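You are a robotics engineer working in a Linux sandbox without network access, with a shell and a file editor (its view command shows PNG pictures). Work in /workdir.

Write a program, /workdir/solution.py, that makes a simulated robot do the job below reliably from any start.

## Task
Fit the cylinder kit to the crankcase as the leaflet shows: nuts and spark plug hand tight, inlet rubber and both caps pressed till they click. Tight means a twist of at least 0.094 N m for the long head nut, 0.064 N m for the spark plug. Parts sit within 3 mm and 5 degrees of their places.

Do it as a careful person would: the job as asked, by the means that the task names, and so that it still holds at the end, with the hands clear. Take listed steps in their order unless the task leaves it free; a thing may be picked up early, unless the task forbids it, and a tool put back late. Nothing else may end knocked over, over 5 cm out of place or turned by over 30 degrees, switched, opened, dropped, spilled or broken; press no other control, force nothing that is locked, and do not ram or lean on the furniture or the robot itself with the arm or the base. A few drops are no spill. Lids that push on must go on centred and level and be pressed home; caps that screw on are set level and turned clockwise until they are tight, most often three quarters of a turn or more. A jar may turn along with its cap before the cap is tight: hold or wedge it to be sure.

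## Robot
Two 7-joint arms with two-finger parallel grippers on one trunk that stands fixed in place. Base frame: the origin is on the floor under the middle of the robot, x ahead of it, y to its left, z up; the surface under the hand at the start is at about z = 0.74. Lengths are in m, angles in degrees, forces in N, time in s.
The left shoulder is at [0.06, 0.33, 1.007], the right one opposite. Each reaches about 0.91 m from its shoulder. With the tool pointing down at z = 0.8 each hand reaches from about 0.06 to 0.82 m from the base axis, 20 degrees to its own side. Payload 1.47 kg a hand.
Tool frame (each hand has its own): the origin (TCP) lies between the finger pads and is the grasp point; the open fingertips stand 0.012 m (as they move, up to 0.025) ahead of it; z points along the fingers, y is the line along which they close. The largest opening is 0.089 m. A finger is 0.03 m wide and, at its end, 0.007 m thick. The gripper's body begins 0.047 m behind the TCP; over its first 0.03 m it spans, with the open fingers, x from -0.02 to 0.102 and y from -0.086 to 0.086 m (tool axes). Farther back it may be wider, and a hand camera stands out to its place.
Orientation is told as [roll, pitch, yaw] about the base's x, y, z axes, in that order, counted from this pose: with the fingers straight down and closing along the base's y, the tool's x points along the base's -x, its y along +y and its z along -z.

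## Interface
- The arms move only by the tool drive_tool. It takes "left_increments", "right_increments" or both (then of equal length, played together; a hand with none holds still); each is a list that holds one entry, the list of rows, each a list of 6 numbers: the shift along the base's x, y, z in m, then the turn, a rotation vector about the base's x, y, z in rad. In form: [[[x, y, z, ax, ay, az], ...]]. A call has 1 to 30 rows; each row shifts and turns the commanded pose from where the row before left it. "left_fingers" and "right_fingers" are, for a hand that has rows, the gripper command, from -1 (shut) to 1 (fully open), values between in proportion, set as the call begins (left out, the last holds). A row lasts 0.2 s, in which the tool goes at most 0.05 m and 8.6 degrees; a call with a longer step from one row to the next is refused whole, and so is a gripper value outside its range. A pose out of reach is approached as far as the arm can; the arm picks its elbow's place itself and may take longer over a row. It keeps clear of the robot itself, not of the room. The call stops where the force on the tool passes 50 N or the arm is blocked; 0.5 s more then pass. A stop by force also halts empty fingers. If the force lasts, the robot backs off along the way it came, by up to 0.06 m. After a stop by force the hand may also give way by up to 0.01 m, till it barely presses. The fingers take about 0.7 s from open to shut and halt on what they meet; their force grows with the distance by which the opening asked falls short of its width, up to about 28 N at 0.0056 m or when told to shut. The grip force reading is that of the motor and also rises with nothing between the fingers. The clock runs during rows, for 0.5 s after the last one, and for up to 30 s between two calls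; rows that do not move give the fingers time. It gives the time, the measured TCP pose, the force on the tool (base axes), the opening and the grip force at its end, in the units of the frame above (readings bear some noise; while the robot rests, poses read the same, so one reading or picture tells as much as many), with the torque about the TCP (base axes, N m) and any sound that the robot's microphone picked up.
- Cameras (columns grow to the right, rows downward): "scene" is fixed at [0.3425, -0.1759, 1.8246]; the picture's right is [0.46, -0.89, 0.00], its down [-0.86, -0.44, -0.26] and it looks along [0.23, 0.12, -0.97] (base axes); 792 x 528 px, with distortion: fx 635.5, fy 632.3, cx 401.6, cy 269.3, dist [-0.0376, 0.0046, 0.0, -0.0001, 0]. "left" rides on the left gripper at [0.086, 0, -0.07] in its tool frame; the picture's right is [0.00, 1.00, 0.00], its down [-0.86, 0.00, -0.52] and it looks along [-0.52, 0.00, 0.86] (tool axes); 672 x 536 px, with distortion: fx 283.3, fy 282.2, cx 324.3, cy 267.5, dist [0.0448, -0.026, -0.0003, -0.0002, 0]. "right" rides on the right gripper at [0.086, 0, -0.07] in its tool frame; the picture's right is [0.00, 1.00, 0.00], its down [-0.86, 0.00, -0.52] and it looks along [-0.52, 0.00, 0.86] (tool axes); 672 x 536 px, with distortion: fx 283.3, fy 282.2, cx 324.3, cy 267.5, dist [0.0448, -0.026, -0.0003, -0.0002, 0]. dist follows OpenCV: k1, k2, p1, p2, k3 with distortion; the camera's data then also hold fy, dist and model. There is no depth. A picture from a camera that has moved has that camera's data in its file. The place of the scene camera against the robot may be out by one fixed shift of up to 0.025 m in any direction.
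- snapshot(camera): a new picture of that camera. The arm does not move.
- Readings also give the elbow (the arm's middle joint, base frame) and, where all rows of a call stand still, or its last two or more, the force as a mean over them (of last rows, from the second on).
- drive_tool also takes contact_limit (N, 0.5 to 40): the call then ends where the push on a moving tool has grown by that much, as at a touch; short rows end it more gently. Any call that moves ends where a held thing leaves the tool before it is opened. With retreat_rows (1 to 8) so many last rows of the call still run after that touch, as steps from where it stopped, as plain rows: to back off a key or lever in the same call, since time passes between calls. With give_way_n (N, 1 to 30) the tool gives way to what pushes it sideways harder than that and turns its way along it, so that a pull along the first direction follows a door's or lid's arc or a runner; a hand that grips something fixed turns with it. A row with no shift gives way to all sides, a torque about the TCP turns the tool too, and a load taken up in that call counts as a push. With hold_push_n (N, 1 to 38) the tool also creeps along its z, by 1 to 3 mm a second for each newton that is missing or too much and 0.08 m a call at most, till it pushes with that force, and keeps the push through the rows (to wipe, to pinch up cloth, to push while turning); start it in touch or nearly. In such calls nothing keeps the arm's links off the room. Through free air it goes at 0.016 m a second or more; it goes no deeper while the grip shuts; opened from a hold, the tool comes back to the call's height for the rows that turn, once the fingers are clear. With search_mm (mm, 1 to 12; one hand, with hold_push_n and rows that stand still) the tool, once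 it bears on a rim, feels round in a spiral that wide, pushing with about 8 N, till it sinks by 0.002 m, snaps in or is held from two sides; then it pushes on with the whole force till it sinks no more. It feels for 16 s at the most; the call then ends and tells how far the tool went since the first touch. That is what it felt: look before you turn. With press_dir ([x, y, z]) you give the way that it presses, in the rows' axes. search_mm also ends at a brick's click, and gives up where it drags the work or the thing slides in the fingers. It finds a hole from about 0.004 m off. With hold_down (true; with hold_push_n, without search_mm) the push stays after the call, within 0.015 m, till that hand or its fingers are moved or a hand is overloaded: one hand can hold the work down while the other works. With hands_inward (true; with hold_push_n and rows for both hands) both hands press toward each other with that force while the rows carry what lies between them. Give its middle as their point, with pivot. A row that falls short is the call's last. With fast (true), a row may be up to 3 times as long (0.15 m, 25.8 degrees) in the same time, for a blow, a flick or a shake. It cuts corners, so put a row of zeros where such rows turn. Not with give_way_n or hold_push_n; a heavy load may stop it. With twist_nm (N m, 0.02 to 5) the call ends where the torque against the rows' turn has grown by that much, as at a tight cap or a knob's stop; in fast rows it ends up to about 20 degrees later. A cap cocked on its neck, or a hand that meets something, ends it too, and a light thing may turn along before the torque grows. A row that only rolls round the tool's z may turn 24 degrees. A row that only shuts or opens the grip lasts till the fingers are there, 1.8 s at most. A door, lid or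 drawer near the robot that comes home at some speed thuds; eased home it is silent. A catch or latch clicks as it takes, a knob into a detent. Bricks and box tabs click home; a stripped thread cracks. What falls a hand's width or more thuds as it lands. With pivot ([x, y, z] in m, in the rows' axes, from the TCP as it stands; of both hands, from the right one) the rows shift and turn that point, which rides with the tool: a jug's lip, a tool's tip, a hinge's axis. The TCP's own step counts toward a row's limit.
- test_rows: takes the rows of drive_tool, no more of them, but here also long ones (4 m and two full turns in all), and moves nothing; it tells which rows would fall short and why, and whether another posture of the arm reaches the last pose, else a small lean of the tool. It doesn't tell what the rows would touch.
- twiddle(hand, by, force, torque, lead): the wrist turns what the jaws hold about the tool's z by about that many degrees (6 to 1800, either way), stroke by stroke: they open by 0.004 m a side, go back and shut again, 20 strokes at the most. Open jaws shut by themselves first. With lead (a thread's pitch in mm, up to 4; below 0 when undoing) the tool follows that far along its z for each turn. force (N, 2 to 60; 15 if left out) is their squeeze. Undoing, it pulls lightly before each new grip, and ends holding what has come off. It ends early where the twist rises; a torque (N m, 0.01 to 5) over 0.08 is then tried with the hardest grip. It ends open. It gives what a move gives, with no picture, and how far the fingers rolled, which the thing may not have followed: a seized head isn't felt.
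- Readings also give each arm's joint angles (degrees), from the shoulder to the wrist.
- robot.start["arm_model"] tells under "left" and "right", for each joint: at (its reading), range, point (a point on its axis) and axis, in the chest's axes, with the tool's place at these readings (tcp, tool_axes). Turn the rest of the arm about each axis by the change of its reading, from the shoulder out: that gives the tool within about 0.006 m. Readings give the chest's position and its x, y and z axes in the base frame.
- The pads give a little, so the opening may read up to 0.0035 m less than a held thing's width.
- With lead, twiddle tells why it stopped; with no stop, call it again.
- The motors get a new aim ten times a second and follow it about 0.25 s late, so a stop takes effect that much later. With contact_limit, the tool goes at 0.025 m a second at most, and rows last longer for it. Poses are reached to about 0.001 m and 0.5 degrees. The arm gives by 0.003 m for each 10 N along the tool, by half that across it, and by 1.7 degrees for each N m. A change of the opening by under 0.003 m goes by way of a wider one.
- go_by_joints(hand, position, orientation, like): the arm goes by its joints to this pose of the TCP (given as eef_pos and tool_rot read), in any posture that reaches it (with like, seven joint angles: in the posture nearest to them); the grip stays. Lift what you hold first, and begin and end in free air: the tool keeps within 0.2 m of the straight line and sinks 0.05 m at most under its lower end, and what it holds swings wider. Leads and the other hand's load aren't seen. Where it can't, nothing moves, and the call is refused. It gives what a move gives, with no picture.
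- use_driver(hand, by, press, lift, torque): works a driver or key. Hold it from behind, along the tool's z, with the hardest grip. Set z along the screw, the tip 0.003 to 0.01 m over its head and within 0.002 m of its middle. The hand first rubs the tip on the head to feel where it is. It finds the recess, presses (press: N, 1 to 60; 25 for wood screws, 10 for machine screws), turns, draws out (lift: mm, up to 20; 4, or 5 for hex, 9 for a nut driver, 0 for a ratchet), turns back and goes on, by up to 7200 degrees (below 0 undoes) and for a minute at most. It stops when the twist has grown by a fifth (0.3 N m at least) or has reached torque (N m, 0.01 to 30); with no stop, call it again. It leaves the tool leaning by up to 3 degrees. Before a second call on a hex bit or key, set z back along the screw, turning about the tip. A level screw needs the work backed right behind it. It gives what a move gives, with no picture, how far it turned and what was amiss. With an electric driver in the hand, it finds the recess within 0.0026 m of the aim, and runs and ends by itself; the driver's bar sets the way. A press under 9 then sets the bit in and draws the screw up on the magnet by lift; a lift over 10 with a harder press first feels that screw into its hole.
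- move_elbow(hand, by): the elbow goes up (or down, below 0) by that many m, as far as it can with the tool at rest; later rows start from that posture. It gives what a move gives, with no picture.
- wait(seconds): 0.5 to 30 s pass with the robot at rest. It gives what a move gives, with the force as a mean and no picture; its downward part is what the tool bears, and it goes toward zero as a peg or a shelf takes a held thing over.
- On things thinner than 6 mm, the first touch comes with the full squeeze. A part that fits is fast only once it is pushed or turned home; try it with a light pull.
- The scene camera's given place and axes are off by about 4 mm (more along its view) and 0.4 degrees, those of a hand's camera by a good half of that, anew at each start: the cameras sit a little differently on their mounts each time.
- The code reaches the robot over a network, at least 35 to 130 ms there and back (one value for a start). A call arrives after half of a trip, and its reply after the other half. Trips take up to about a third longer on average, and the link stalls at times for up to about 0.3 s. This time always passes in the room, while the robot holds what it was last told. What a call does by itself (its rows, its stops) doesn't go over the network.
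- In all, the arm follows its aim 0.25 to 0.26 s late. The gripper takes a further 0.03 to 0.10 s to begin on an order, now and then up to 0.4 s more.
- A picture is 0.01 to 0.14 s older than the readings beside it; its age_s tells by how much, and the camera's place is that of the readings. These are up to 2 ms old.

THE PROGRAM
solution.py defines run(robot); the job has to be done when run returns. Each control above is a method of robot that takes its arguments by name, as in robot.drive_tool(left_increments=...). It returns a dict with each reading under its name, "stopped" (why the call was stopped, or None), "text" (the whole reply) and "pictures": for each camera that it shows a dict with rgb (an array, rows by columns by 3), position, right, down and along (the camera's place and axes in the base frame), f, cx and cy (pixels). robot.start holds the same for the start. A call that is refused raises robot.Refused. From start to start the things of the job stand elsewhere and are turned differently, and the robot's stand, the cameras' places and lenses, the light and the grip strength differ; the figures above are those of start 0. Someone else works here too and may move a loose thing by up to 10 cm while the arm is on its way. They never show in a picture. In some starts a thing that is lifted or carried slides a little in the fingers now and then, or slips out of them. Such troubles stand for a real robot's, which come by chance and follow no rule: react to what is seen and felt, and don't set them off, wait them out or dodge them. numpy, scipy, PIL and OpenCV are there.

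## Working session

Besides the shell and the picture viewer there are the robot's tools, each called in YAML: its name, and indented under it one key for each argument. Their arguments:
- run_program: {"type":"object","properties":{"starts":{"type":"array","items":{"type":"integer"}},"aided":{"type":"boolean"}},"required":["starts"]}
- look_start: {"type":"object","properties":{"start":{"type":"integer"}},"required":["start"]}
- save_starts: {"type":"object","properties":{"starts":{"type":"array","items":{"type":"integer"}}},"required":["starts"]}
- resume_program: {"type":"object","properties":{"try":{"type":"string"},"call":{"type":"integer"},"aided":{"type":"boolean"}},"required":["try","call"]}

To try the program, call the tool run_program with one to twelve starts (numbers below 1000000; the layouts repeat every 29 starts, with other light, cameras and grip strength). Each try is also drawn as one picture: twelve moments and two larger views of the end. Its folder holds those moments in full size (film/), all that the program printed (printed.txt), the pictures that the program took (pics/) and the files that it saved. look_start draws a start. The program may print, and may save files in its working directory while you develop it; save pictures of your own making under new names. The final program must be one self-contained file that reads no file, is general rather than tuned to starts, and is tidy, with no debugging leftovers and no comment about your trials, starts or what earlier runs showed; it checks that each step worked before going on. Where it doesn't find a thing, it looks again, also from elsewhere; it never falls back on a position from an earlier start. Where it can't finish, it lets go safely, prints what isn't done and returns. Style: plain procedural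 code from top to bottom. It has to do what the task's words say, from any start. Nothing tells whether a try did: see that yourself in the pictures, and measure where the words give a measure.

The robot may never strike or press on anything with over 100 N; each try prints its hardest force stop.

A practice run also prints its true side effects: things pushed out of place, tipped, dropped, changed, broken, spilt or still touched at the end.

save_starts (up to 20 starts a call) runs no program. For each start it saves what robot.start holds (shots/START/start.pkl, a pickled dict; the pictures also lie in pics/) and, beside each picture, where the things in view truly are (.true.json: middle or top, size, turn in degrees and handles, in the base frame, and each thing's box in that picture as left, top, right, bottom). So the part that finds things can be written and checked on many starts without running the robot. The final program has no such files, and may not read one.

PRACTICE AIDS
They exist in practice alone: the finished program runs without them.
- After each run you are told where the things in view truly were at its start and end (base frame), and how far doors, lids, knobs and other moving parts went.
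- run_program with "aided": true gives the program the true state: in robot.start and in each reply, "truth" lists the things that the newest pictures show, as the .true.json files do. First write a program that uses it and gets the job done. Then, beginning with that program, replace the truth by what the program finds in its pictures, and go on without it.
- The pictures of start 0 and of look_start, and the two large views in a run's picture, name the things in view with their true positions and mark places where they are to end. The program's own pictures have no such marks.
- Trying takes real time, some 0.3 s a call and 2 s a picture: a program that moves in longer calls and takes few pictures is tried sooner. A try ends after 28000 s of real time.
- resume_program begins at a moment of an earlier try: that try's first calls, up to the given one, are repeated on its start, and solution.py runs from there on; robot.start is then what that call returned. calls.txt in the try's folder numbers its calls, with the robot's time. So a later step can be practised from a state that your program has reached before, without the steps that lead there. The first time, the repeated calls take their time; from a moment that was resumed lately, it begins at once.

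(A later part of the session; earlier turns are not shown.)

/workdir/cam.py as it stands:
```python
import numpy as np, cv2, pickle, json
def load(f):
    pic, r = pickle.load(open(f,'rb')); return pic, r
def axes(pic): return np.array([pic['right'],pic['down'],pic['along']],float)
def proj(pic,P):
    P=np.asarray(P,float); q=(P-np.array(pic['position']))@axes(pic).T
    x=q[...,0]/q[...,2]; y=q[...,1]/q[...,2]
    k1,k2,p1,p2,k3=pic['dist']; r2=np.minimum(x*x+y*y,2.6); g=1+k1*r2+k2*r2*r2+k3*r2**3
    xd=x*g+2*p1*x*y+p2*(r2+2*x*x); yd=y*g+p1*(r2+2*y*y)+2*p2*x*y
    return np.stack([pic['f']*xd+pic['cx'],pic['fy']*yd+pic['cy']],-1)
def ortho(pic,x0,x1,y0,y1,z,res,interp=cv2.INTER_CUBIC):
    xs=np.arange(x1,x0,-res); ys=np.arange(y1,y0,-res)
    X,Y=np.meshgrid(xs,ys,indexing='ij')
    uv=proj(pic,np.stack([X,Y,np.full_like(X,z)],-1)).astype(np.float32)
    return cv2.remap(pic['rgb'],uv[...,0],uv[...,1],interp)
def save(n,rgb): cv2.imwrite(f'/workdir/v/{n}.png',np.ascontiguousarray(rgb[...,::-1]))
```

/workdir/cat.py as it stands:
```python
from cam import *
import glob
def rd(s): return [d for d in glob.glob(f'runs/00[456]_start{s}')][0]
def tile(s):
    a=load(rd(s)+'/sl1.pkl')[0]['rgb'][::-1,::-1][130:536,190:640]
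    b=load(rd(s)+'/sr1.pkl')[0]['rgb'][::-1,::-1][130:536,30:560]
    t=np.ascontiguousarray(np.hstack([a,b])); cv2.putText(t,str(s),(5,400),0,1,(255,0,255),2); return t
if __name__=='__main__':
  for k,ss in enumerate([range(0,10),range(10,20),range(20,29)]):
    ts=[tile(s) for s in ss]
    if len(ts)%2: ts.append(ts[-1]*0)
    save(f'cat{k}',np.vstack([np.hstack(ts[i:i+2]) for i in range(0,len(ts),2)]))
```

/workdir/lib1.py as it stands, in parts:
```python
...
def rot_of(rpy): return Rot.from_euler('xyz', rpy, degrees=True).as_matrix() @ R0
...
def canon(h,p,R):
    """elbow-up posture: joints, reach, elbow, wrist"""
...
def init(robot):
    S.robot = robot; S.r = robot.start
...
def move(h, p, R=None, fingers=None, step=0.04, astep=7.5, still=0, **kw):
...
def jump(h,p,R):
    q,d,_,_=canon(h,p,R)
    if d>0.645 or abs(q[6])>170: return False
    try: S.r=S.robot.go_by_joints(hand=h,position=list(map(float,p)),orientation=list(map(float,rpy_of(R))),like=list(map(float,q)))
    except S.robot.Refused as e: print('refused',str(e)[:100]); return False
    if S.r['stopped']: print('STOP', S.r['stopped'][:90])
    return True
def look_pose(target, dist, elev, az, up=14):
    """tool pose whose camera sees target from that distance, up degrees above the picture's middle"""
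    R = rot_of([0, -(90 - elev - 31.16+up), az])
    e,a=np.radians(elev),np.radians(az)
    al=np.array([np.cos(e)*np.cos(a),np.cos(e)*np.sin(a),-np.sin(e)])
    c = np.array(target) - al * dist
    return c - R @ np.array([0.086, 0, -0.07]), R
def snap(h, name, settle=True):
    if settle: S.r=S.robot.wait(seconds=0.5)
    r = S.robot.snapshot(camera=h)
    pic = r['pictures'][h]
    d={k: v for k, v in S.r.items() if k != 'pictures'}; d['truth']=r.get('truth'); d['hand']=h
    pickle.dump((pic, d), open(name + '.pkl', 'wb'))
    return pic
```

```bash
cd /workdir
cat lib1.py > solution.py; cat >> solution.py <<'E'
def run(robot):
    init(robot)
    T={}
    def note(tr):
        for t in tr: T[(t['name'],round(t['centre'][0],2),round(t['centre'][1],2))]=t
    note(robot.start['truth'])
    home={'left':[0.33,0.3,1.1],'right':[0.33,-0.25,1.1]}
    hr={'left':rot_of([0,0,60]),'right':rot_of([0,0,-60])}
    for h in home: jump(h,home[h],hr[h])
    for h,tg in (('right',[0.6,-0.3,0.75]),('right',[0.45,-0.25,0.75]),('right',[0.62,-0.1,0.75]),('left',[0.6,0.3,0.75]),('left',[0.4,0.3,0.75])):
        if jump(h,*look_pose(tg,0.3,80,-60 if h=='right' else 60)): note(robot.snapshot(camera=h)['truth'])
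        if h=='left' or tg[1]==-0.1: jump(h,home[h],hr[h])
    pickle.dump(T,open('truth.pkl','wb'))
    st=np.array([t for t in T.values() if t['name']=='crankcase stand'][0]['centre'])
    ba=np.array([t for t in T.values() if t['name']=='cylinder barrel'][0]['centre'])
    allp=abs(st[0]-0.498)<0.002
    seen=set(); cur='left'
    for t in sorted(T.values(),key=lambda t:-t['centre'][1]):
        n=t['name'].split()[-2][:4]+t['name'].split()[-1][:4]
        if 'stand' in t['name'] or n in seen or not(allp or t['tilt']>30): continue
        seen.add(n); c=np.array(t['centre']); h='left' if c[1]>0.08 else 'right'
        print(n,t['size'],t['centre'],t['yaw'],t['tilt'])
        if h!=cur: jump(cur,home[cur],hr[cur]); cur=h
        d=0.135+max(t['size'])*0.4; k=0
        for el,azs,m in ((88,(60,-60,120,-120),1),(42,(25,-45,90,-100,150,-160),4)):
            got=0
            for az in azs:
                p,R=look_pose(c,d,el,az,up=18)
                pts=np.array([p+R@v for v in ([0,0.05,0.02],[0,-0.05,0.02],[0.09,0,-0.07],[0,0,-0.1],[0,0,-0.25],[0,0.08,-0.04],[0,-0.08,-0.04])])
                if ((np.hypot(*(pts-st)[:,:2].T)<0.12)&(pts[:,2]<0.96)).any() or ((np.hypot(*(pts-ba)[:,:2].T)<0.09)&(pts[:,2]<0.86)).any() or pts[:,0].max()>st[0]+0.24 or pts[:,1].min()<-0.5: continue
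                up=np.array([p[0],p[1],1.0])
                if canon(h,p,R)[1]>0.64 or not jump(h,up,R): continue
                move(h,p,R); snap(h,f'{n}{k}',False); k+=1; move(h,up,R); got+=1
                if got>=m: break
E
```

```text
(no output)
```

run_program:
  starts: [20,6,21,10]
  aided: true

```text
start 20: the program ran to its end; ended at 257 s after 152 calls; force stops 0; side effects: none; picture: runs/009_start20/film.png
truly, at the start (base frame, m): crankcase stand middle [0.498, -0.004, 0.833], turned -85.0 degrees; hollow dowel middle [0.355, 0.275, 0.757], turned 18.0 degrees; hollow dowel middle [0.432, 0.399, 0.748], turned -173.0 degrees; green base gasket middle [0.408, 0.207, 0.758], turned -89.0 degrees; cylinder barrel middle [0.598, 0.257, 0.791], turned -32.0 degrees; copper head gasket middle [0.456, 0.322, 0.758], turned -89.0 degrees; cylinder head middle [0.543, -0.179, 0.767], turned -24.0 degrees; head washer middle [0.395, -0.16, 0.758], turned -90.0 degrees; head washer middle [0.395, -0.202, 0.758], turned -90.0 degrees; head washer middle [0.395, -0.244, 0.758], turned -90.0 degrees; head washer middle [0.395, -0.286, 0.758], turned -90.0 degrees; reed valve block middle [0.56, 0.369, 0.765], turned -89.0 degrees; long head nut middle [0.325, -0.214, 0.753], turned -136.0 degrees; long head nut middle [0.324, -0.047, 0.753], turned 165.0 degrees; long head nut middle [0.675, -0.133, 0.753], turned 23.0 degrees; long head nut middle [0.337, 0.038, 0.753], turned -88.0 degrees
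truly, at the end (base frame, m): crankcase stand middle [0.498, -0.004, 0.833], turned -85.0 degrees; hollow dowel middle [0.355, 0.275, 0.757], turned 18.0 degrees; hollow dowel middle [0.432, 0.399, 0.748], turned -173.0 degrees; green base gasket middle [0.408, 0.207, 0.758], turned -89.0 degrees; cylinder barrel middle [0.598, 0.257, 0.791], turned -32.0 degrees; copper head gasket middle [0.456, 0.322, 0.758], turned -89.0 degrees; cylinder head middle [0.543, -0.179, 0.767], turned -24.0 degrees; head washer middle [0.395, -0.16, 0.758], turned -90.0 degrees; head washer middle [0.395, -0.202, 0.758], turned -90.0 degrees; head washer middle [0.395, -0.244, 0.758], turned -90.0 degrees; head washer middle [0.395, -0.286, 0.758], turned -90.0 degrees; reed valve block middle [0.56, 0.369, 0.765], turned -89.0 degrees; long head nut middle [0.325, -0.214, 0.753], turned -136.0 degrees; long head nut middle [0.324, -0.047, 0.753], turned 165.0 degrees; long head nut middle [0.675, -0.133, 0.753], turned 23.0 degrees; long head nut middle [0.337, 0.038, 0.753], turned -88.0 degrees
holldowe [0.009, 0.009, 0.016] [0.432, 0.399, 0.748] -173.0 0
valvbloc [0.046, 0.038, 0.032] [0.56, 0.369, 0.765] -89.0 0
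headgask [0.055, 0.055, 0.002] [0.456, 0.322, 0.758] -89.0 0
cylibarr [0.09, 0.103, 0.084] [0.598, 0.257, 0.791] -32.0 0
basegask [0.061, 0.061, 0.002] [0.408, 0.207, 0.758] -89.0 0
headnut [0.013, 0.015, 0.027] [0.337, 0.038, 0.753] -88.0 0
headwash [0.015, 0.015, 0.002] [0.395, -0.16, 0.758] -90.0 0
cylihead [0.088, 0.082, 0.026] [0.543, -0.179, 0.767] -24.0 6

start 6: the program ran to its end; ended at 44 s after 31 calls; force stops 0; side effects: none; picture: runs/009_start6/film.png
truly, at the start (base frame, m): crankcase stand middle [0.41, 0.08, 0.833], turned -85.0 degrees; hollow dowel middle [0.562, 0.224, 0.757], turned -48.0 degrees; hollow dowel middle [0.323, 0.207, 0.757], turned -121.0 degrees; green base gasket middle [0.368, 0.26, 0.758], turned -90.0 degrees; cylinder barrel middle [0.531, 0.5, 0.785], turned -20.0 degrees; copper head gasket middle [0.418, 0.374, 0.758], turned -90.0 degrees; cylinder head middle [0.453, -0.382, 0.758], turned -117.0 degrees; head washer middle [0.353, -0.148, 0.758], turned -93.0 degrees; head washer middle [0.351, -0.19, 0.758], turned -93.0 degrees; head washer middle [0.349, -0.232, 0.758], turned -93.0 degrees; head washer middle [0.346, -0.274, 0.758], turned -93.0 degrees; reed valve block middle [0.628, 0.359, 0.756], turned -120.0 degrees; long head nut middle [0.645, -0.35, 0.753], turned -85.0 degrees; long head nut middle [0.306, 0.037, 0.753], turned 129.0 degrees; long head nut middle [0.262, -0.204, 0.753], turned 82.0 degrees; long head nut middle [0.418, -0.227, 0.762], turned 12.0 degrees
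truly, at the end (base frame, m): crankcase stand middle [0.41, 0.08, 0.833], turned -85.0 degrees; hollow dowel middle [0.562, 0.224, 0.757], turned -48.0 degrees; hollow dowel middle [0.323, 0.207, 0.757], turned -121.0 degrees; green base gasket middle [0.368, 0.26, 0.758], turned -90.0 degrees; cylinder barrel middle [0.531, 0.5, 0.785], turned -20.0 degrees; copper head gasket middle [0.418, 0.374, 0.758], turned -90.0 degrees; cylinder head middle [0.453, -0.382, 0.758], turned -117.0 degrees; head washer middle [0.353, -0.148, 0.758], turned -93.0 degrees; head washer middle [0.351, -0.19, 0.758], turned -93.0 degrees; head washer middle [0.349, -0.232, 0.758], turned -93.0 degrees; head washer middle [0.346, -0.274, 0.758], turned -93.0 degrees; reed valve block middle [0.628, 0.359, 0.756], turned -120.0 degrees; long head nut middle [0.645, -0.35, 0.753], turned -85.0 degrees; long head nut middle [0.306, 0.037, 0.753], turned 129.0 degrees; long head nut middle [0.262, -0.204, 0.753], turned 82.0 degrees; long head nut middle [0.418, -0.227, 0.762], turned 12.0 degrees
cylibarr [0.09, 0.103, 0.084] [0.531, 0.5, 0.785] -20.0 90

start 21: the program ran to its end; ended at 20 s after 15 calls; force stops 0; side effects: none; picture: runs/009_start21/film.png
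truly, at the start (base frame, m): crankcase stand middle [0.561, 0.102, 0.833], turned 39.0 degrees; hollow dowel middle [0.511, 0.477, 0.748], turned 8.0 degrees; hollow dowel middle [0.435, 0.315, 0.748], turned 40.0 degrees; green base gasket middle [0.521, 0.297, 0.758], turned -90.0 degrees; cylinder barrel middle [0.68, 0.332, 0.791], turned -84.0 degrees; copper head gasket middle [0.571, 0.411, 0.758], turned -90.0 degrees; cylinder head middle [0.678, -0.093, 0.768], turned -90.0 degrees; head washer middle [0.495, -0.06, 0.758], turned -90.0 degrees; head washer middle [0.495, -0.102, 0.758], turned -90.0 degrees; head washer middle [0.495, -0.144, 0.758], turned -90.0 degrees; head washer middle [0.495, -0.186, 0.758], turned -90.0 degrees; reed valve block middle [0.61, 0.522, 0.756], turned 154.0 degrees; long head nut middle [0.743, -0.327, 0.753], turned -177.0 degrees; long head nut middle [0.65, -0.239, 0.762], turned 127.0 degrees; long head nut middle [0.572, -0.18, 0.762], turned 162.0 degrees; long head nut middle [0.751, 0.095, 0.753], turned -118.0 degrees
truly, at the end (base frame, m): crankcase stand middle [0.561, 0.102, 0.833], turned 39.0 degrees; hollow dowel middle [0.511, 0.477, 0.748], turned 8.0 degrees; hollow dowel middle [0.435, 0.315, 0.748], turned 40.0 degrees; green base gasket middle [0.521, 0.297, 0.758], turned -90.0 degrees; cylinder barrel middle [0.68, 0.332, 0.791], turned -84.0 degrees; copper head gasket middle [0.571, 0.411, 0.758], turned -90.0 degrees; cylinder head middle [0.678, -0.093, 0.768], turned -90.0 degrees; head washer middle [0.495, -0.06, 0.758], turned -90.0 degrees; head washer middle [0.495, -0.102, 0.758], turned -90.0 degrees; head washer middle [0.495, -0.144, 0.758], turned -90.0 degrees; head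 washer middle [0.495, -0.186, 0.758], turned -90.0 degrees; reed valve block middle [0.61, 0.522, 0.756], turned 154.0 degrees; long head nut middle [0.743, -0.327, 0.753], turned -177.0 degrees; long head nut middle [0.65, -0.239, 0.762], turned 127.0 degrees; long head nut middle [0.572, -0.18, 0.762], turned 162.0 degrees; long head nut middle [0.751, 0.095, 0.753], turned -118.0 degrees

start 10: the program ran to its end; ended at 53 s after 35 calls; force stops 0; side effects: none; picture: runs/009_start10/film.png
truly, at the start (base frame, m): crankcase stand middle [0.43, 0.122, 0.833], turned 2.0 degrees; hollow dowel middle [0.358, 0.246, 0.748], turned -128.0 degrees; hollow dowel middle [0.614, 0.464, 0.757], turned 166.0 degrees; green base gasket middle [0.418, 0.31, 0.758], turned -90.0 degrees; cylinder barrel middle [0.616, 0.278, 0.791], turned -169.0 degrees; copper head gasket middle [0.468, 0.424, 0.758], turned -90.0 degrees; cylinder head middle [0.7, -0.229, 0.753], turned -114.0 degrees; head washer middle [0.395, -0.06, 0.758], turned -90.0 degrees; head washer middle [0.395, -0.102, 0.758], turned -90.0 degrees; head washer middle [0.395, -0.144, 0.758], turned -90.0 degrees; head washer middle [0.395, -0.186, 0.758], turned -90.0 degrees; reed valve block middle [0.556, 0.503, 0.758], turned 45.0 degrees; long head nut middle [0.331, -0.121, 0.753], turned -150.0 degrees; long head nut middle [0.489, -0.033, 0.762], turned 101.0 degrees; long head nut middle [0.563, 0.109, 0.753], turned -171.0 degrees; long head nut middle [0.364, -0.018, 0.753], turned -127.0 degrees
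truly, at the end (base frame, m): crankcase stand middle [0.43, 0.122, 0.833], turned 2.0 degrees; hollow dowel middle [0.358, 0.246, 0.748], turned -128.0 degrees; hollow dowel middle [0.614, 0.464, 0.757], turned 166.0 degrees; green base gasket middle [0.418, 0.31, 0.758], turned -90.0 degrees; cylinder barrel middle [0.616, 0.278, 0.791], turned -169.0 degrees; copper head gasket middle [0.468, 0.424, 0.758], turned -90.0 degrees; cylinder head middle [0.7, -0.229, 0.753], turned -114.0 degrees; head washer middle [0.395, -0.06, 0.758], turned -90.0 degrees; head washer middle [0.395, -0.102, 0.758], turned -90.0 degrees; head washer middle [0.395, -0.144, 0.758], turned -90.0 degrees; head washer middle [0.395, -0.186, 0.758], turned -90.0 degrees; reed valve block middle [0.556, 0.503, 0.758], turned 45.0 degrees; long head nut middle [0.331, -0.121, 0.753], turned -150.0 degrees; long head nut middle [0.489, -0.033, 0.762], turned 101.0 degrees; long head nut middle [0.563, 0.109, 0.753], turned -171.0 degrees; long head nut middle [0.364, -0.018, 0.753], turned -127.0 degrees
valvbloc [0.046, 0.038, 0.032] [0.556, 0.503, 0.758] 45.0 67
```

```bash
cd /workdir; cat > sheet.py <<'E'
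from cam import *
import glob,sys
def crop(f,c,size,out=380):
    pic,r=load(f); c=np.array(c); u,v=proj(pic,c); half=size/2*pic['f']/((c-pic['position'])@pic['along']); z=out/2/half
    im=cv2.warpAffine(pic['rgb'],np.float32([[-z,0,z*(u+half)],[0,-z,z*(v+half)]]),(out,out),flags=cv2.INTER_CUBIC); cv2.putText(im,f.split('/')[-1][:-4],(5,15),0,0.5,(255,0,255),1); return im
def grid(ims,n):
    ims=ims+[ims[0]*0]*(-len(ims)%n); return np.vstack([np.hstack(ims[i:i+n]) for i in range(0,len(ims),n)])
E
python3 -c "
from sheet import *
ims=[]
for d,n,c,s in (('20','cylibarr',[0.598, 0.257, 0.791],.16),('6','cylibarr',[0.531, 0.5, 0.785],.16),('20','cylihead',[0.543, -0.179, 0.767],.125),('20','valvbloc',[0.56, 0.369, 0.765],.07),('10','valvbloc',[0.556, 0.503, 0.758],.07)):
    ims+=[crop(f,c,s) for f in sorted(glob.glob(f'runs/009_start{d}/{n}*.pkl'))]
save('a',grid(ims,5))
ims=[]
for d,n,c,s in (('20','basegask',[0.408, 0.207, 0.758],.09),('20','headgask',[0.456, 0.322, 0.758],.08),('20','holldowe',[0.432, 0.399, 0.748],.035),('20','headnut',[0.337, 0.038, 0.753],.045),('20','headwash',[0.395, -0.16, 0.758],.04)):
    ims+=[crop(f,c,s,300) for f in sorted(glob.glob(f'runs/009_start{d}/{n}*.pkl'))[:3]]
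save('b',grid(ims,6))
"
```

```text
(no output)
```

View /workdir/v/a.png

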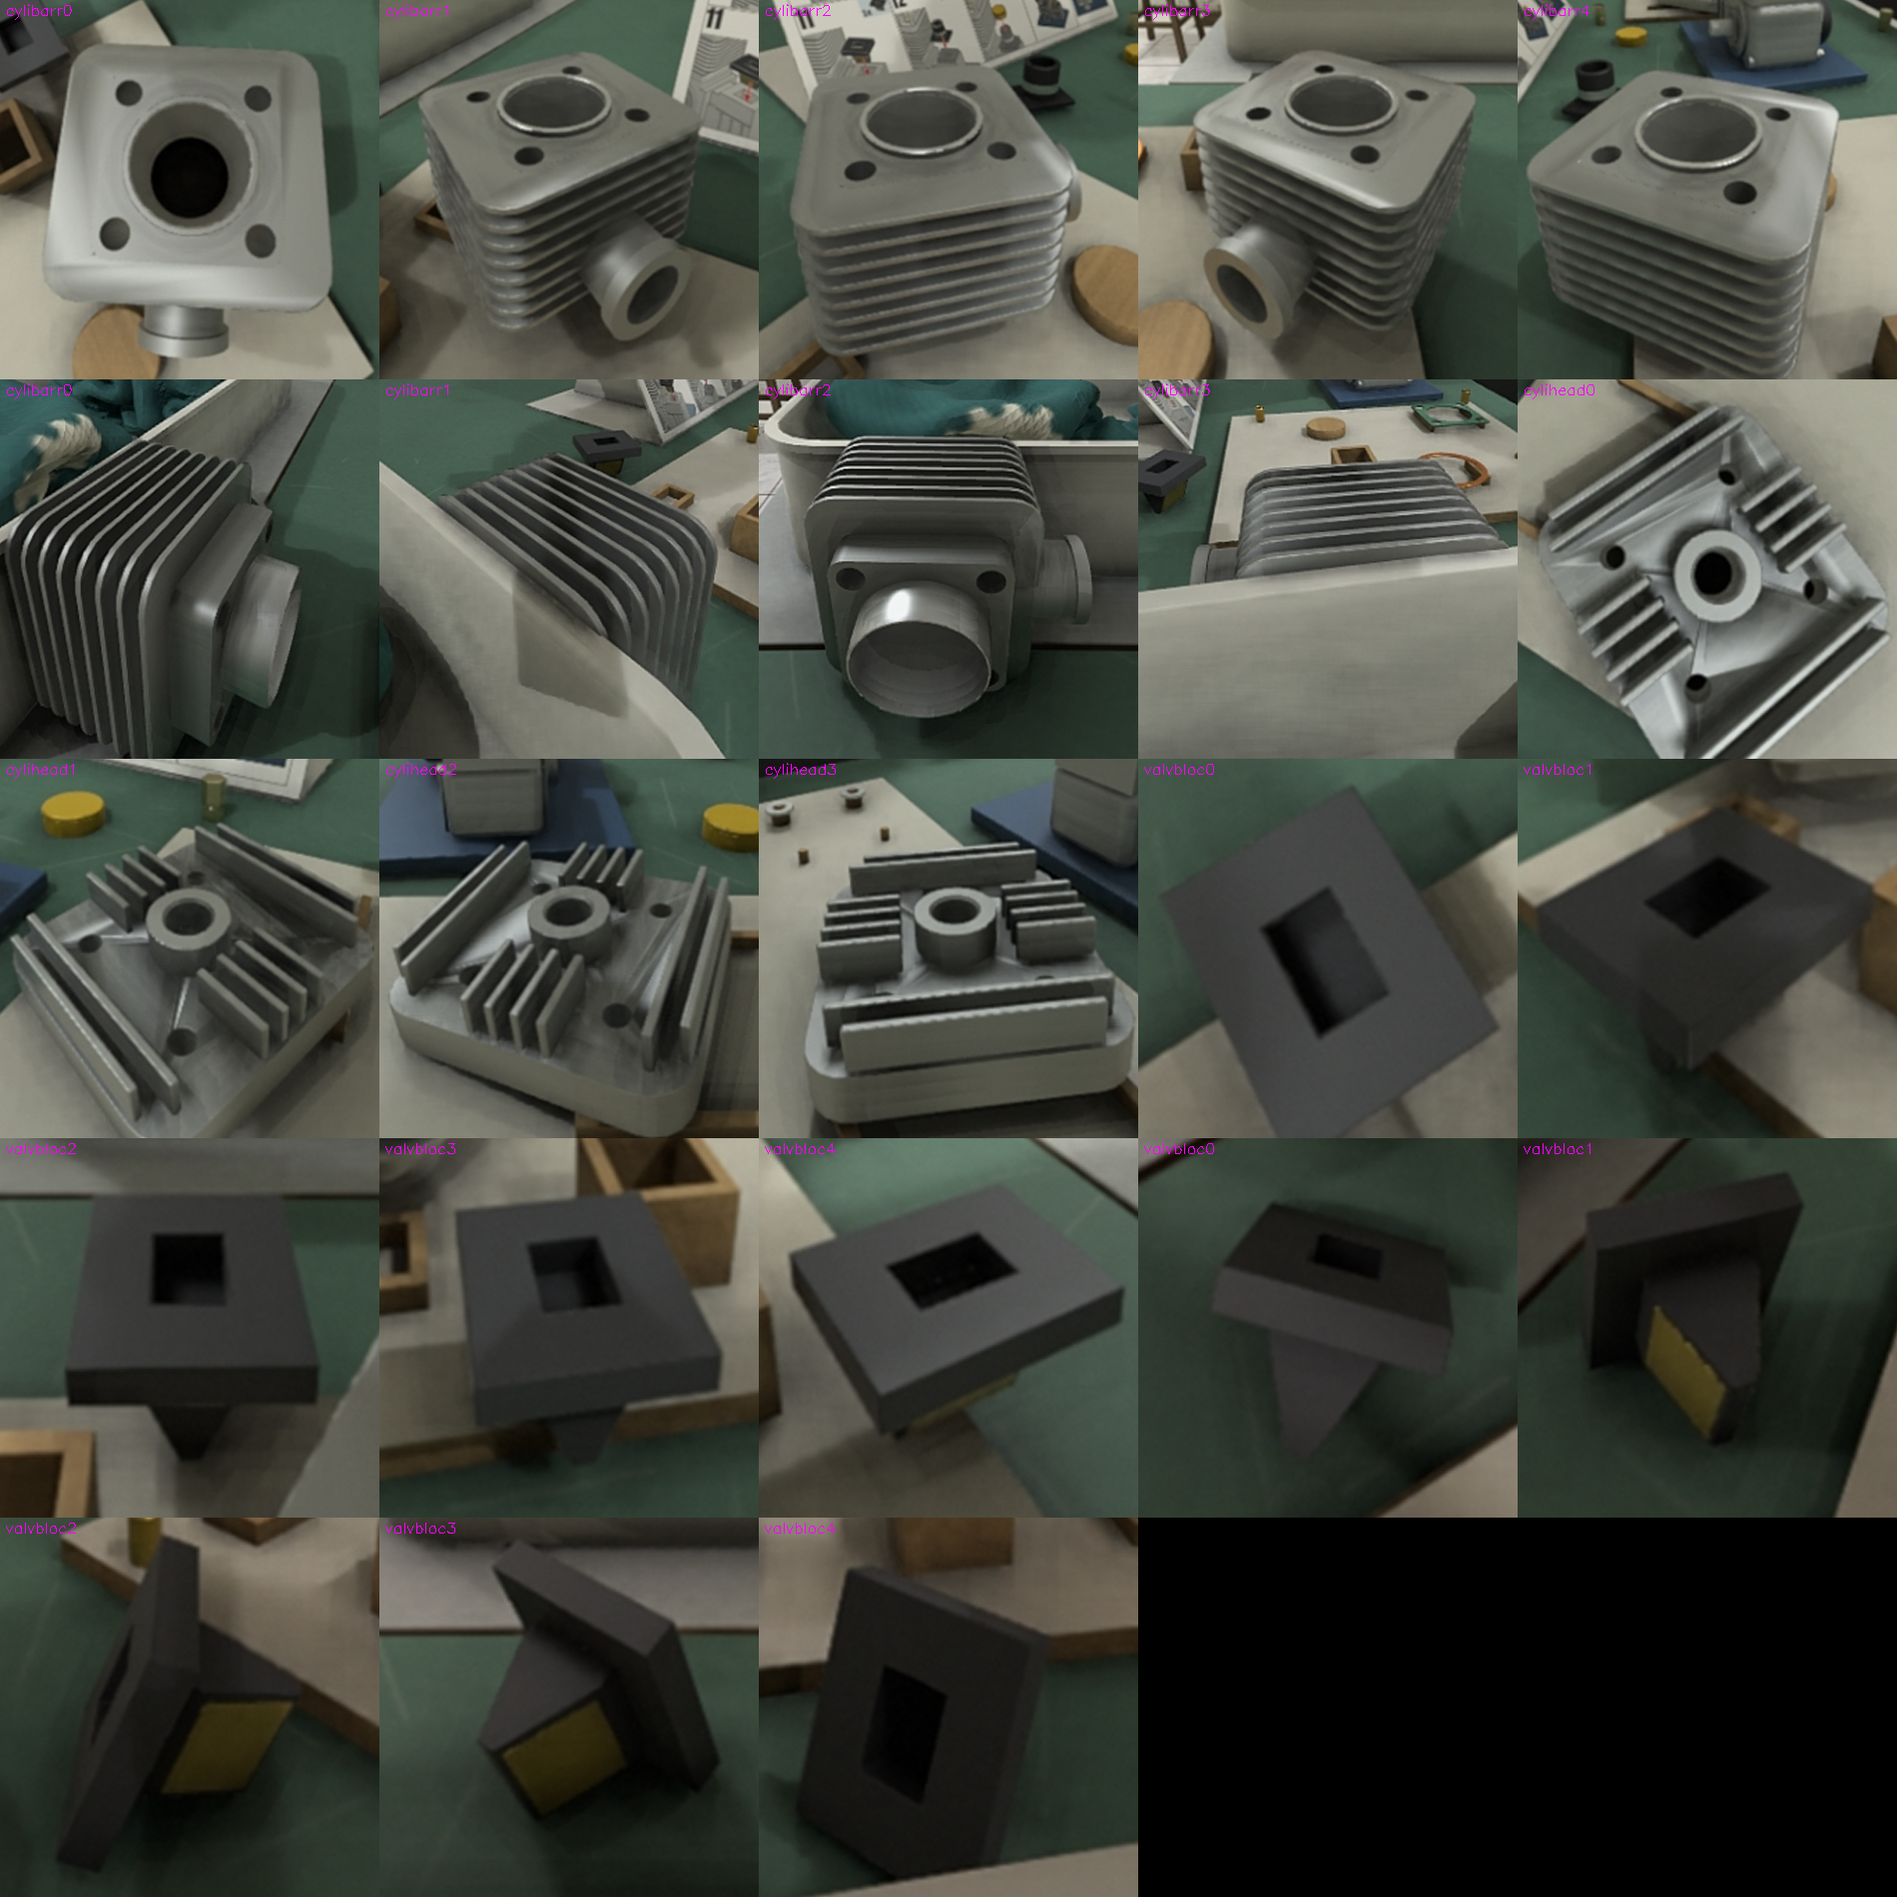

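View /workdir/v/b.png

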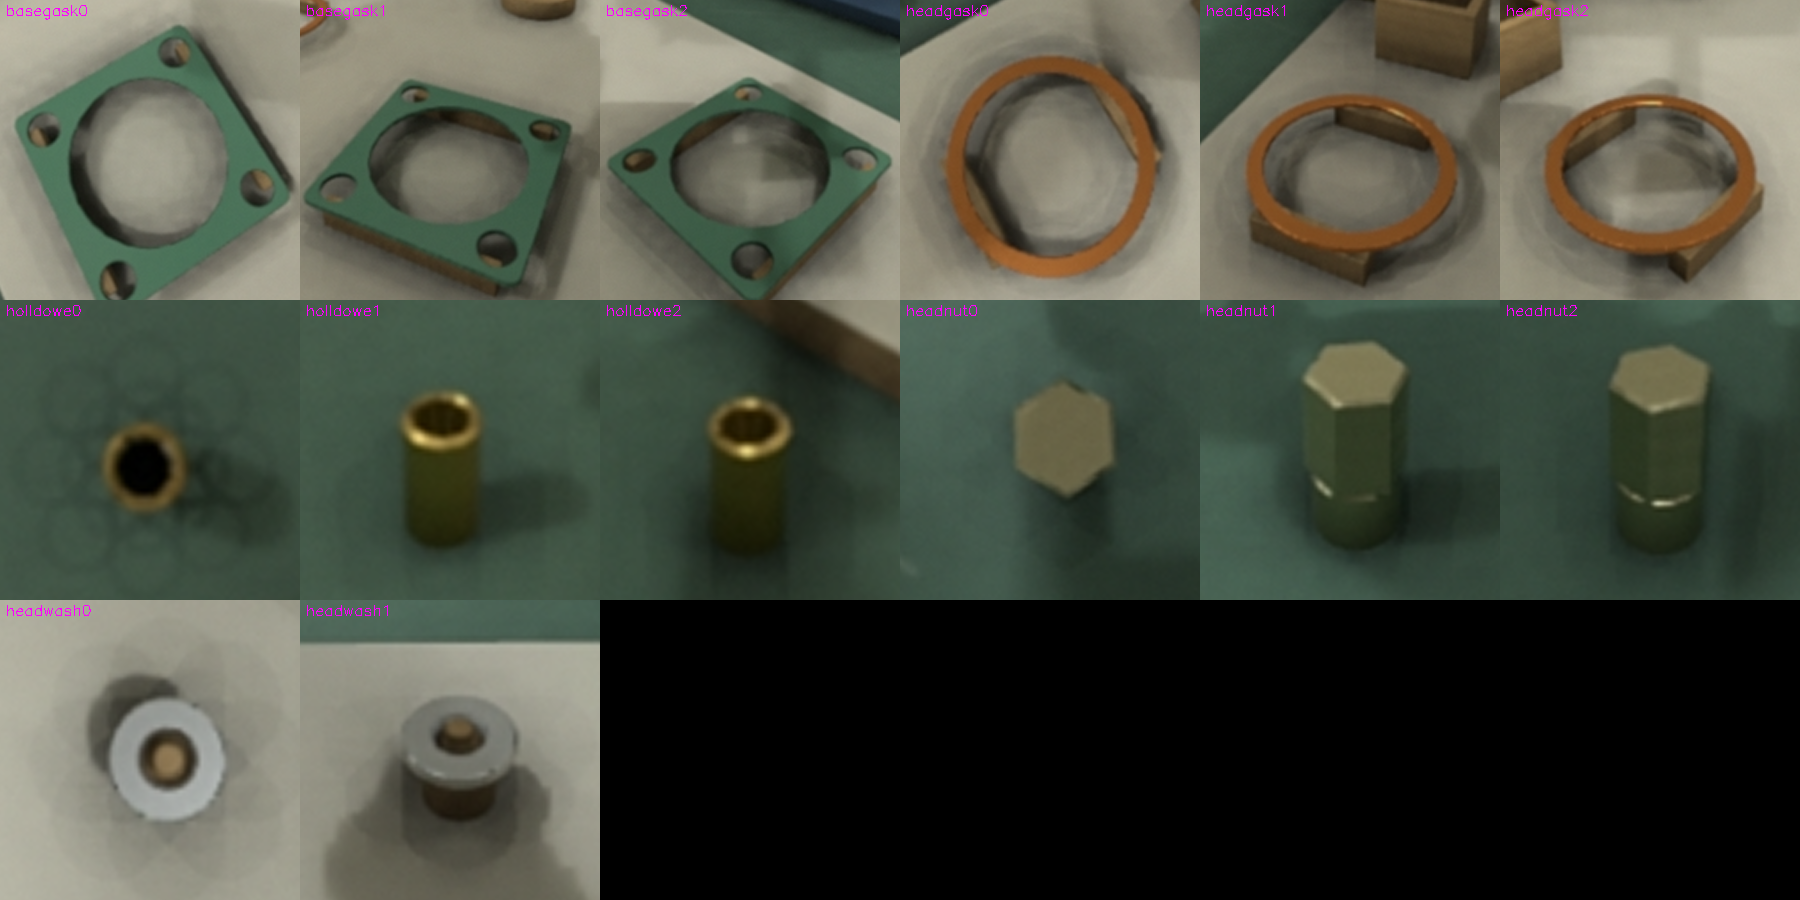

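```bash
cd /workdir; python3 -c "
from cam import *
from cat import rd
def ray(pic,uv):
    K=np.array([[pic['f'],0,pic['cx']],[0,pic['fy'],pic['cy']],[0,0,1]])
    q=cv2.undistortPoints(np.float64(uv).reshape(-1,1,2),K,np.float64(pic['dist'])).reshape(-1,2)
    return (np.c_[q,np.ones(len(q))]@axes(pic))[0]
def at(n,x,y,z):
    pic=load(rd(20)+'/'+n+'.pkl')[0]; d=ray(pic,[671-x,535-y]); print(pic['position']+d*(z-pic['position'][2])/d[2])
k=1960/1892
at('sl1',318*k+190,70*k+130,0.755); at('sr1',551*k-450+30,86*k+130,0.746)
"
```

```text
[0.65680012 0.08450472 0.755     ]
[ 0.63870233 -0.05287552  0.746     ]
```

```bash
cd /workdir && ls && cat lib1.py && cat cam.py && cat sheet.py && cat cat.py && cat tab.py
```

```text
cam.py
cat.py
lib0.py
lib1.py
pics
runs
sheet.py
shots
solution.py
start0
t1.py
t2.py
tab.py
v
import numpy as np, cv2, time, pickle
from scipy.spatial.transform import Rotation as Rot
np.set_printoptions(precision=4,suppress=True,linewidth=200)
R0 = np.diag([-1.0, 1.0, -1.0])
def rot_of(rpy): return Rot.from_euler('xyz', rpy, degrees=True).as_matrix() @ R0
def rpy_of(R): return Rot.from_matrix(R @ R0.T).as_euler('xyz', degrees=True)
class S: pass
SH={'left':np.array([0.06,0.33,1.007]),'right':np.array([0.06,-0.33,1.007])}
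def unit(v): return v/np.maximum(np.linalg.norm(v,axis=-1,keepdims=True),1e-12)
def dot(a,b): return (a*b).sum(-1)
def canon(h,p,R):
    """elbow-up posture: joints, reach, elbow, wrist"""
    p=np.asarray(p,float); z=R[...,2]; x=R[...,0]; up=np.array([0,0,1.0])
    F=p-0.247*z-SH[h]; f=unit(F*[1,1,0])
    for _ in range(12):
        u=unit(f-dot(f,z)[...,None]*z); W=F-0.076*u
        d=np.linalg.norm(W,axis=-1); e=unit(W*[1,1,0]); el=np.arctan2(W[...,2],dot(W,e))
        dc=np.clip(d,0.06,0.6487)
        a=np.arccos((0.2977**2+dc**2-0.3512**2)/(2*0.2977*dc)); b=np.arccos((0.3512**2+dc**2-0.2977**2)/(2*0.3512*dc))
        fe=el-b-np.radians(12.75)
        f=np.cos(fe)[...,None]*e+np.sin(fe)[...,None]*up
    E=0.2977*(np.cos(el+a)[...,None]*e+np.sin(el+a)[...,None]*up)
    n4=np.cross(up,e); n6=unit(np.cross(f,z)); s=1 if h=='right' else -1
    j1=s*np.arctan2(e[...,1],e[...,0]); j2=np.pi/2-(el+a+np.radians(10.16)); j4=el+a+np.radians(10.16)-fe
    j5=s*np.arctan2(dot(np.cross(n4,n6),f),dot(n4,n6)); j6=np.arccos(np.clip(dot(f,z),-1,1))
    j7=s*np.arctan2(dot(np.cross(u,x),z),dot(u,x))
    return np.degrees(np.stack([j1,j2,0*j1,j4,j5,j6,j7],-1)),d,E+SH[h],W+SH[h]
def init(robot):
    S.robot = robot; S.r = robot.start
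def pose(h): return np.array(S.r[h + '_eef_pos']), rot_of(S.r[h + '_tool_rot'])
def move(h, p, R=None, fingers=None, step=0.04, astep=7.5, still=0, **kw):
    p0, Ra = pose(h)
    if R is None: R = Ra
    d = np.array(p) - p0; w = Rot.from_matrix(R @ Ra.T).as_rotvec()
    n = int(max(1, np.ceil(np.linalg.norm(d) / step), np.ceil(np.degrees(np.linalg.norm(w)) / astep)))
    rows = [list(map(float, np.r_[d, w] / n))] * n+[[0.0]*6]*still
    while rows:
        a = {h + '_increments': [rows[:30]]}; rows = rows[30:]
        if fingers is not None: a[h + '_fingers'] = fingers
        S.r = S.robot.drive_tool(**a, **kw)
        if S.r['stopped']: print('STOP', S.r['stopped'][:90]); break
    return S.r
def jump(h,p,R):
    q,d,_,_=canon(h,p,R)
    if d>0.645 or abs(q[6])>170: return False
    try: S.r=S.robot.go_by_joints(hand=h,position=list(map(float,p)),orientation=list(map(float,rpy_of(R))),like=list(map(float,q)))
    except S.robot.Refused as e: print('refused',str(e)[:100]); return False
    if S.r['stopped']: print('STOP', S.r['stopped'][:90])
    return True
def look_pose(target, dist, elev, az, up=14):
    """tool pose whose camera sees target from that distance, up degrees above the picture's middle"""
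    R = rot_of([0, -(90 - elev - 31.16+up), az])
    e,a=np.radians(elev),np.radians(az)
    al=np.array([np.cos(e)*np.cos(a),np.cos(e)*np.sin(a),-np.sin(e)])
    c = np.array(target) - al * dist
    return c - R @ np.array([0.086, 0, -0.07]), R
def snap(h, name, settle=True):
    if settle: S.r=S.robot.wait(seconds=0.5)
    r = S.robot.snapshot(camera=h)
    pic = r['pictures'][h]
    d={k: v for k, v in S.r.items() if k != 'pictures'}; d['truth']=r.get('truth'); d['hand']=h
    pickle.dump((pic, d), open(name + '.pkl', 'wb'))
    return pic
import numpy as np, cv2, pickle, json
def load(f):
    pic, r = pickle.load(open(f,'rb')); return pic, r
def axes(pic): return np.array([pic['right'],pic['down'],pic['along']],float)
def proj(pic,P):
    P=np.asarray(P,float); q=(P-np.array(pic['position']))@axes(pic).T
    x=q[...,0]/q[...,2]; y=q[...,1]/q[...,2]
    k1,k2,p1,p2,k3=pic['dist']; r2=np.minimum(x*x+y*y,2.6); g=1+k1*r2+k2*r2*r2+k3*r2**3
    xd=x*g+2*p1*x*y+p2*(r2+2*x*x); yd=y*g+p1*(r2+2*y*y)+2*p2*x*y
    return np.stack([pic['f']*xd+pic['cx'],pic['fy']*yd+pic['cy']],-1)
def ortho(pic,x0,x1,y0,y1,z,res,interp=cv2.INTER_CUBIC):
    xs=np.arange(x1,x0,-res); ys=np.arange(y1,y0,-res)
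    X,Y=np.meshgrid(xs,ys,indexing='ij')
    uv=proj(pic,np.stack([X,Y,np.full_like(X,z)],-1)).astype(np.float32)
    return cv2.remap(pic['rgb'],uv[...,0],uv[...,1],interp)
def save(n,rgb): cv2.imwrite(f'/workdir/v/{n}.png',np.ascontiguousarray(rgb[...,::-1]))
from cam import *
import glob,sys
def crop(f,c,size,out=380):
    pic,r=load(f); c=np.array(c); u,v=proj(pic,c); half=size/2*pic['f']/((c-pic['position'])@pic['along']); z=out/2/half
    im=cv2.warpAffine(pic['rgb'],np.float32([[-z,0,z*(u+half)],[0,-z,z*(v+half)]]),(out,out),flags=cv2.INTER_CUBIC); cv2.putText(im,f.split('/')[-1][:-4],(5,15),0,0.5,(255,0,255),1); return im
def grid(ims,n):
    ims=ims+[ims[0]*0]*(-len(ims)%n); return np.vstack([np.hstack(ims[i:i+n]) for i in range(0,len(ims),n)])
from cam import *
import glob
def rd(s): return [d for d in glob.glob(f'runs/00[456]_start{s}')][0]
def tile(s):
    a=load(rd(s)+'/sl1.pkl')[0]['rgb'][::-1,::-1][130:536,190:640]
    b=load(rd(s)+'/sr1.pkl')[0]['rgb'][::-1,::-1][130:536,30:560]
    t=np.ascontiguousarray(np.hstack([a,b])); cv2.putText(t,str(s),(5,400),0,1,(255,0,255),2); return t
if __name__=='__main__':
  for k,ss in enumerate([range(0,10),range(10,20),range(20,29)]):
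    ts=[tile(s) for s in ss]
    if len(ts)%2: ts.append(ts[-1]*0)
    save(f'cat{k}',np.vstack([np.hstack(ts[i:i+2]) for i in range(0,len(ts),2)]))
import json,collections
T=collections.defaultdict(list)
for s in range(29):
    th=json.load(open(f'shots/{s}/pics/000_scene.true.json'))['things']
    for t in th: T[t['name']].append((s,t))
for n,l in T.items():
    print('==',n,len(l), l[0][1]['size'], set(k for s,t in l for k in t))
    if n in('head washer',):
        l=l[::4]
    print('; '.join(f"{s}:{t['centre'][0]:.3f},{t['centre'][1]:.3f},{t['centre'][2]:.3f} y{t['yaw']:.0f} t{t['tilt']}" for s,t in l))
```

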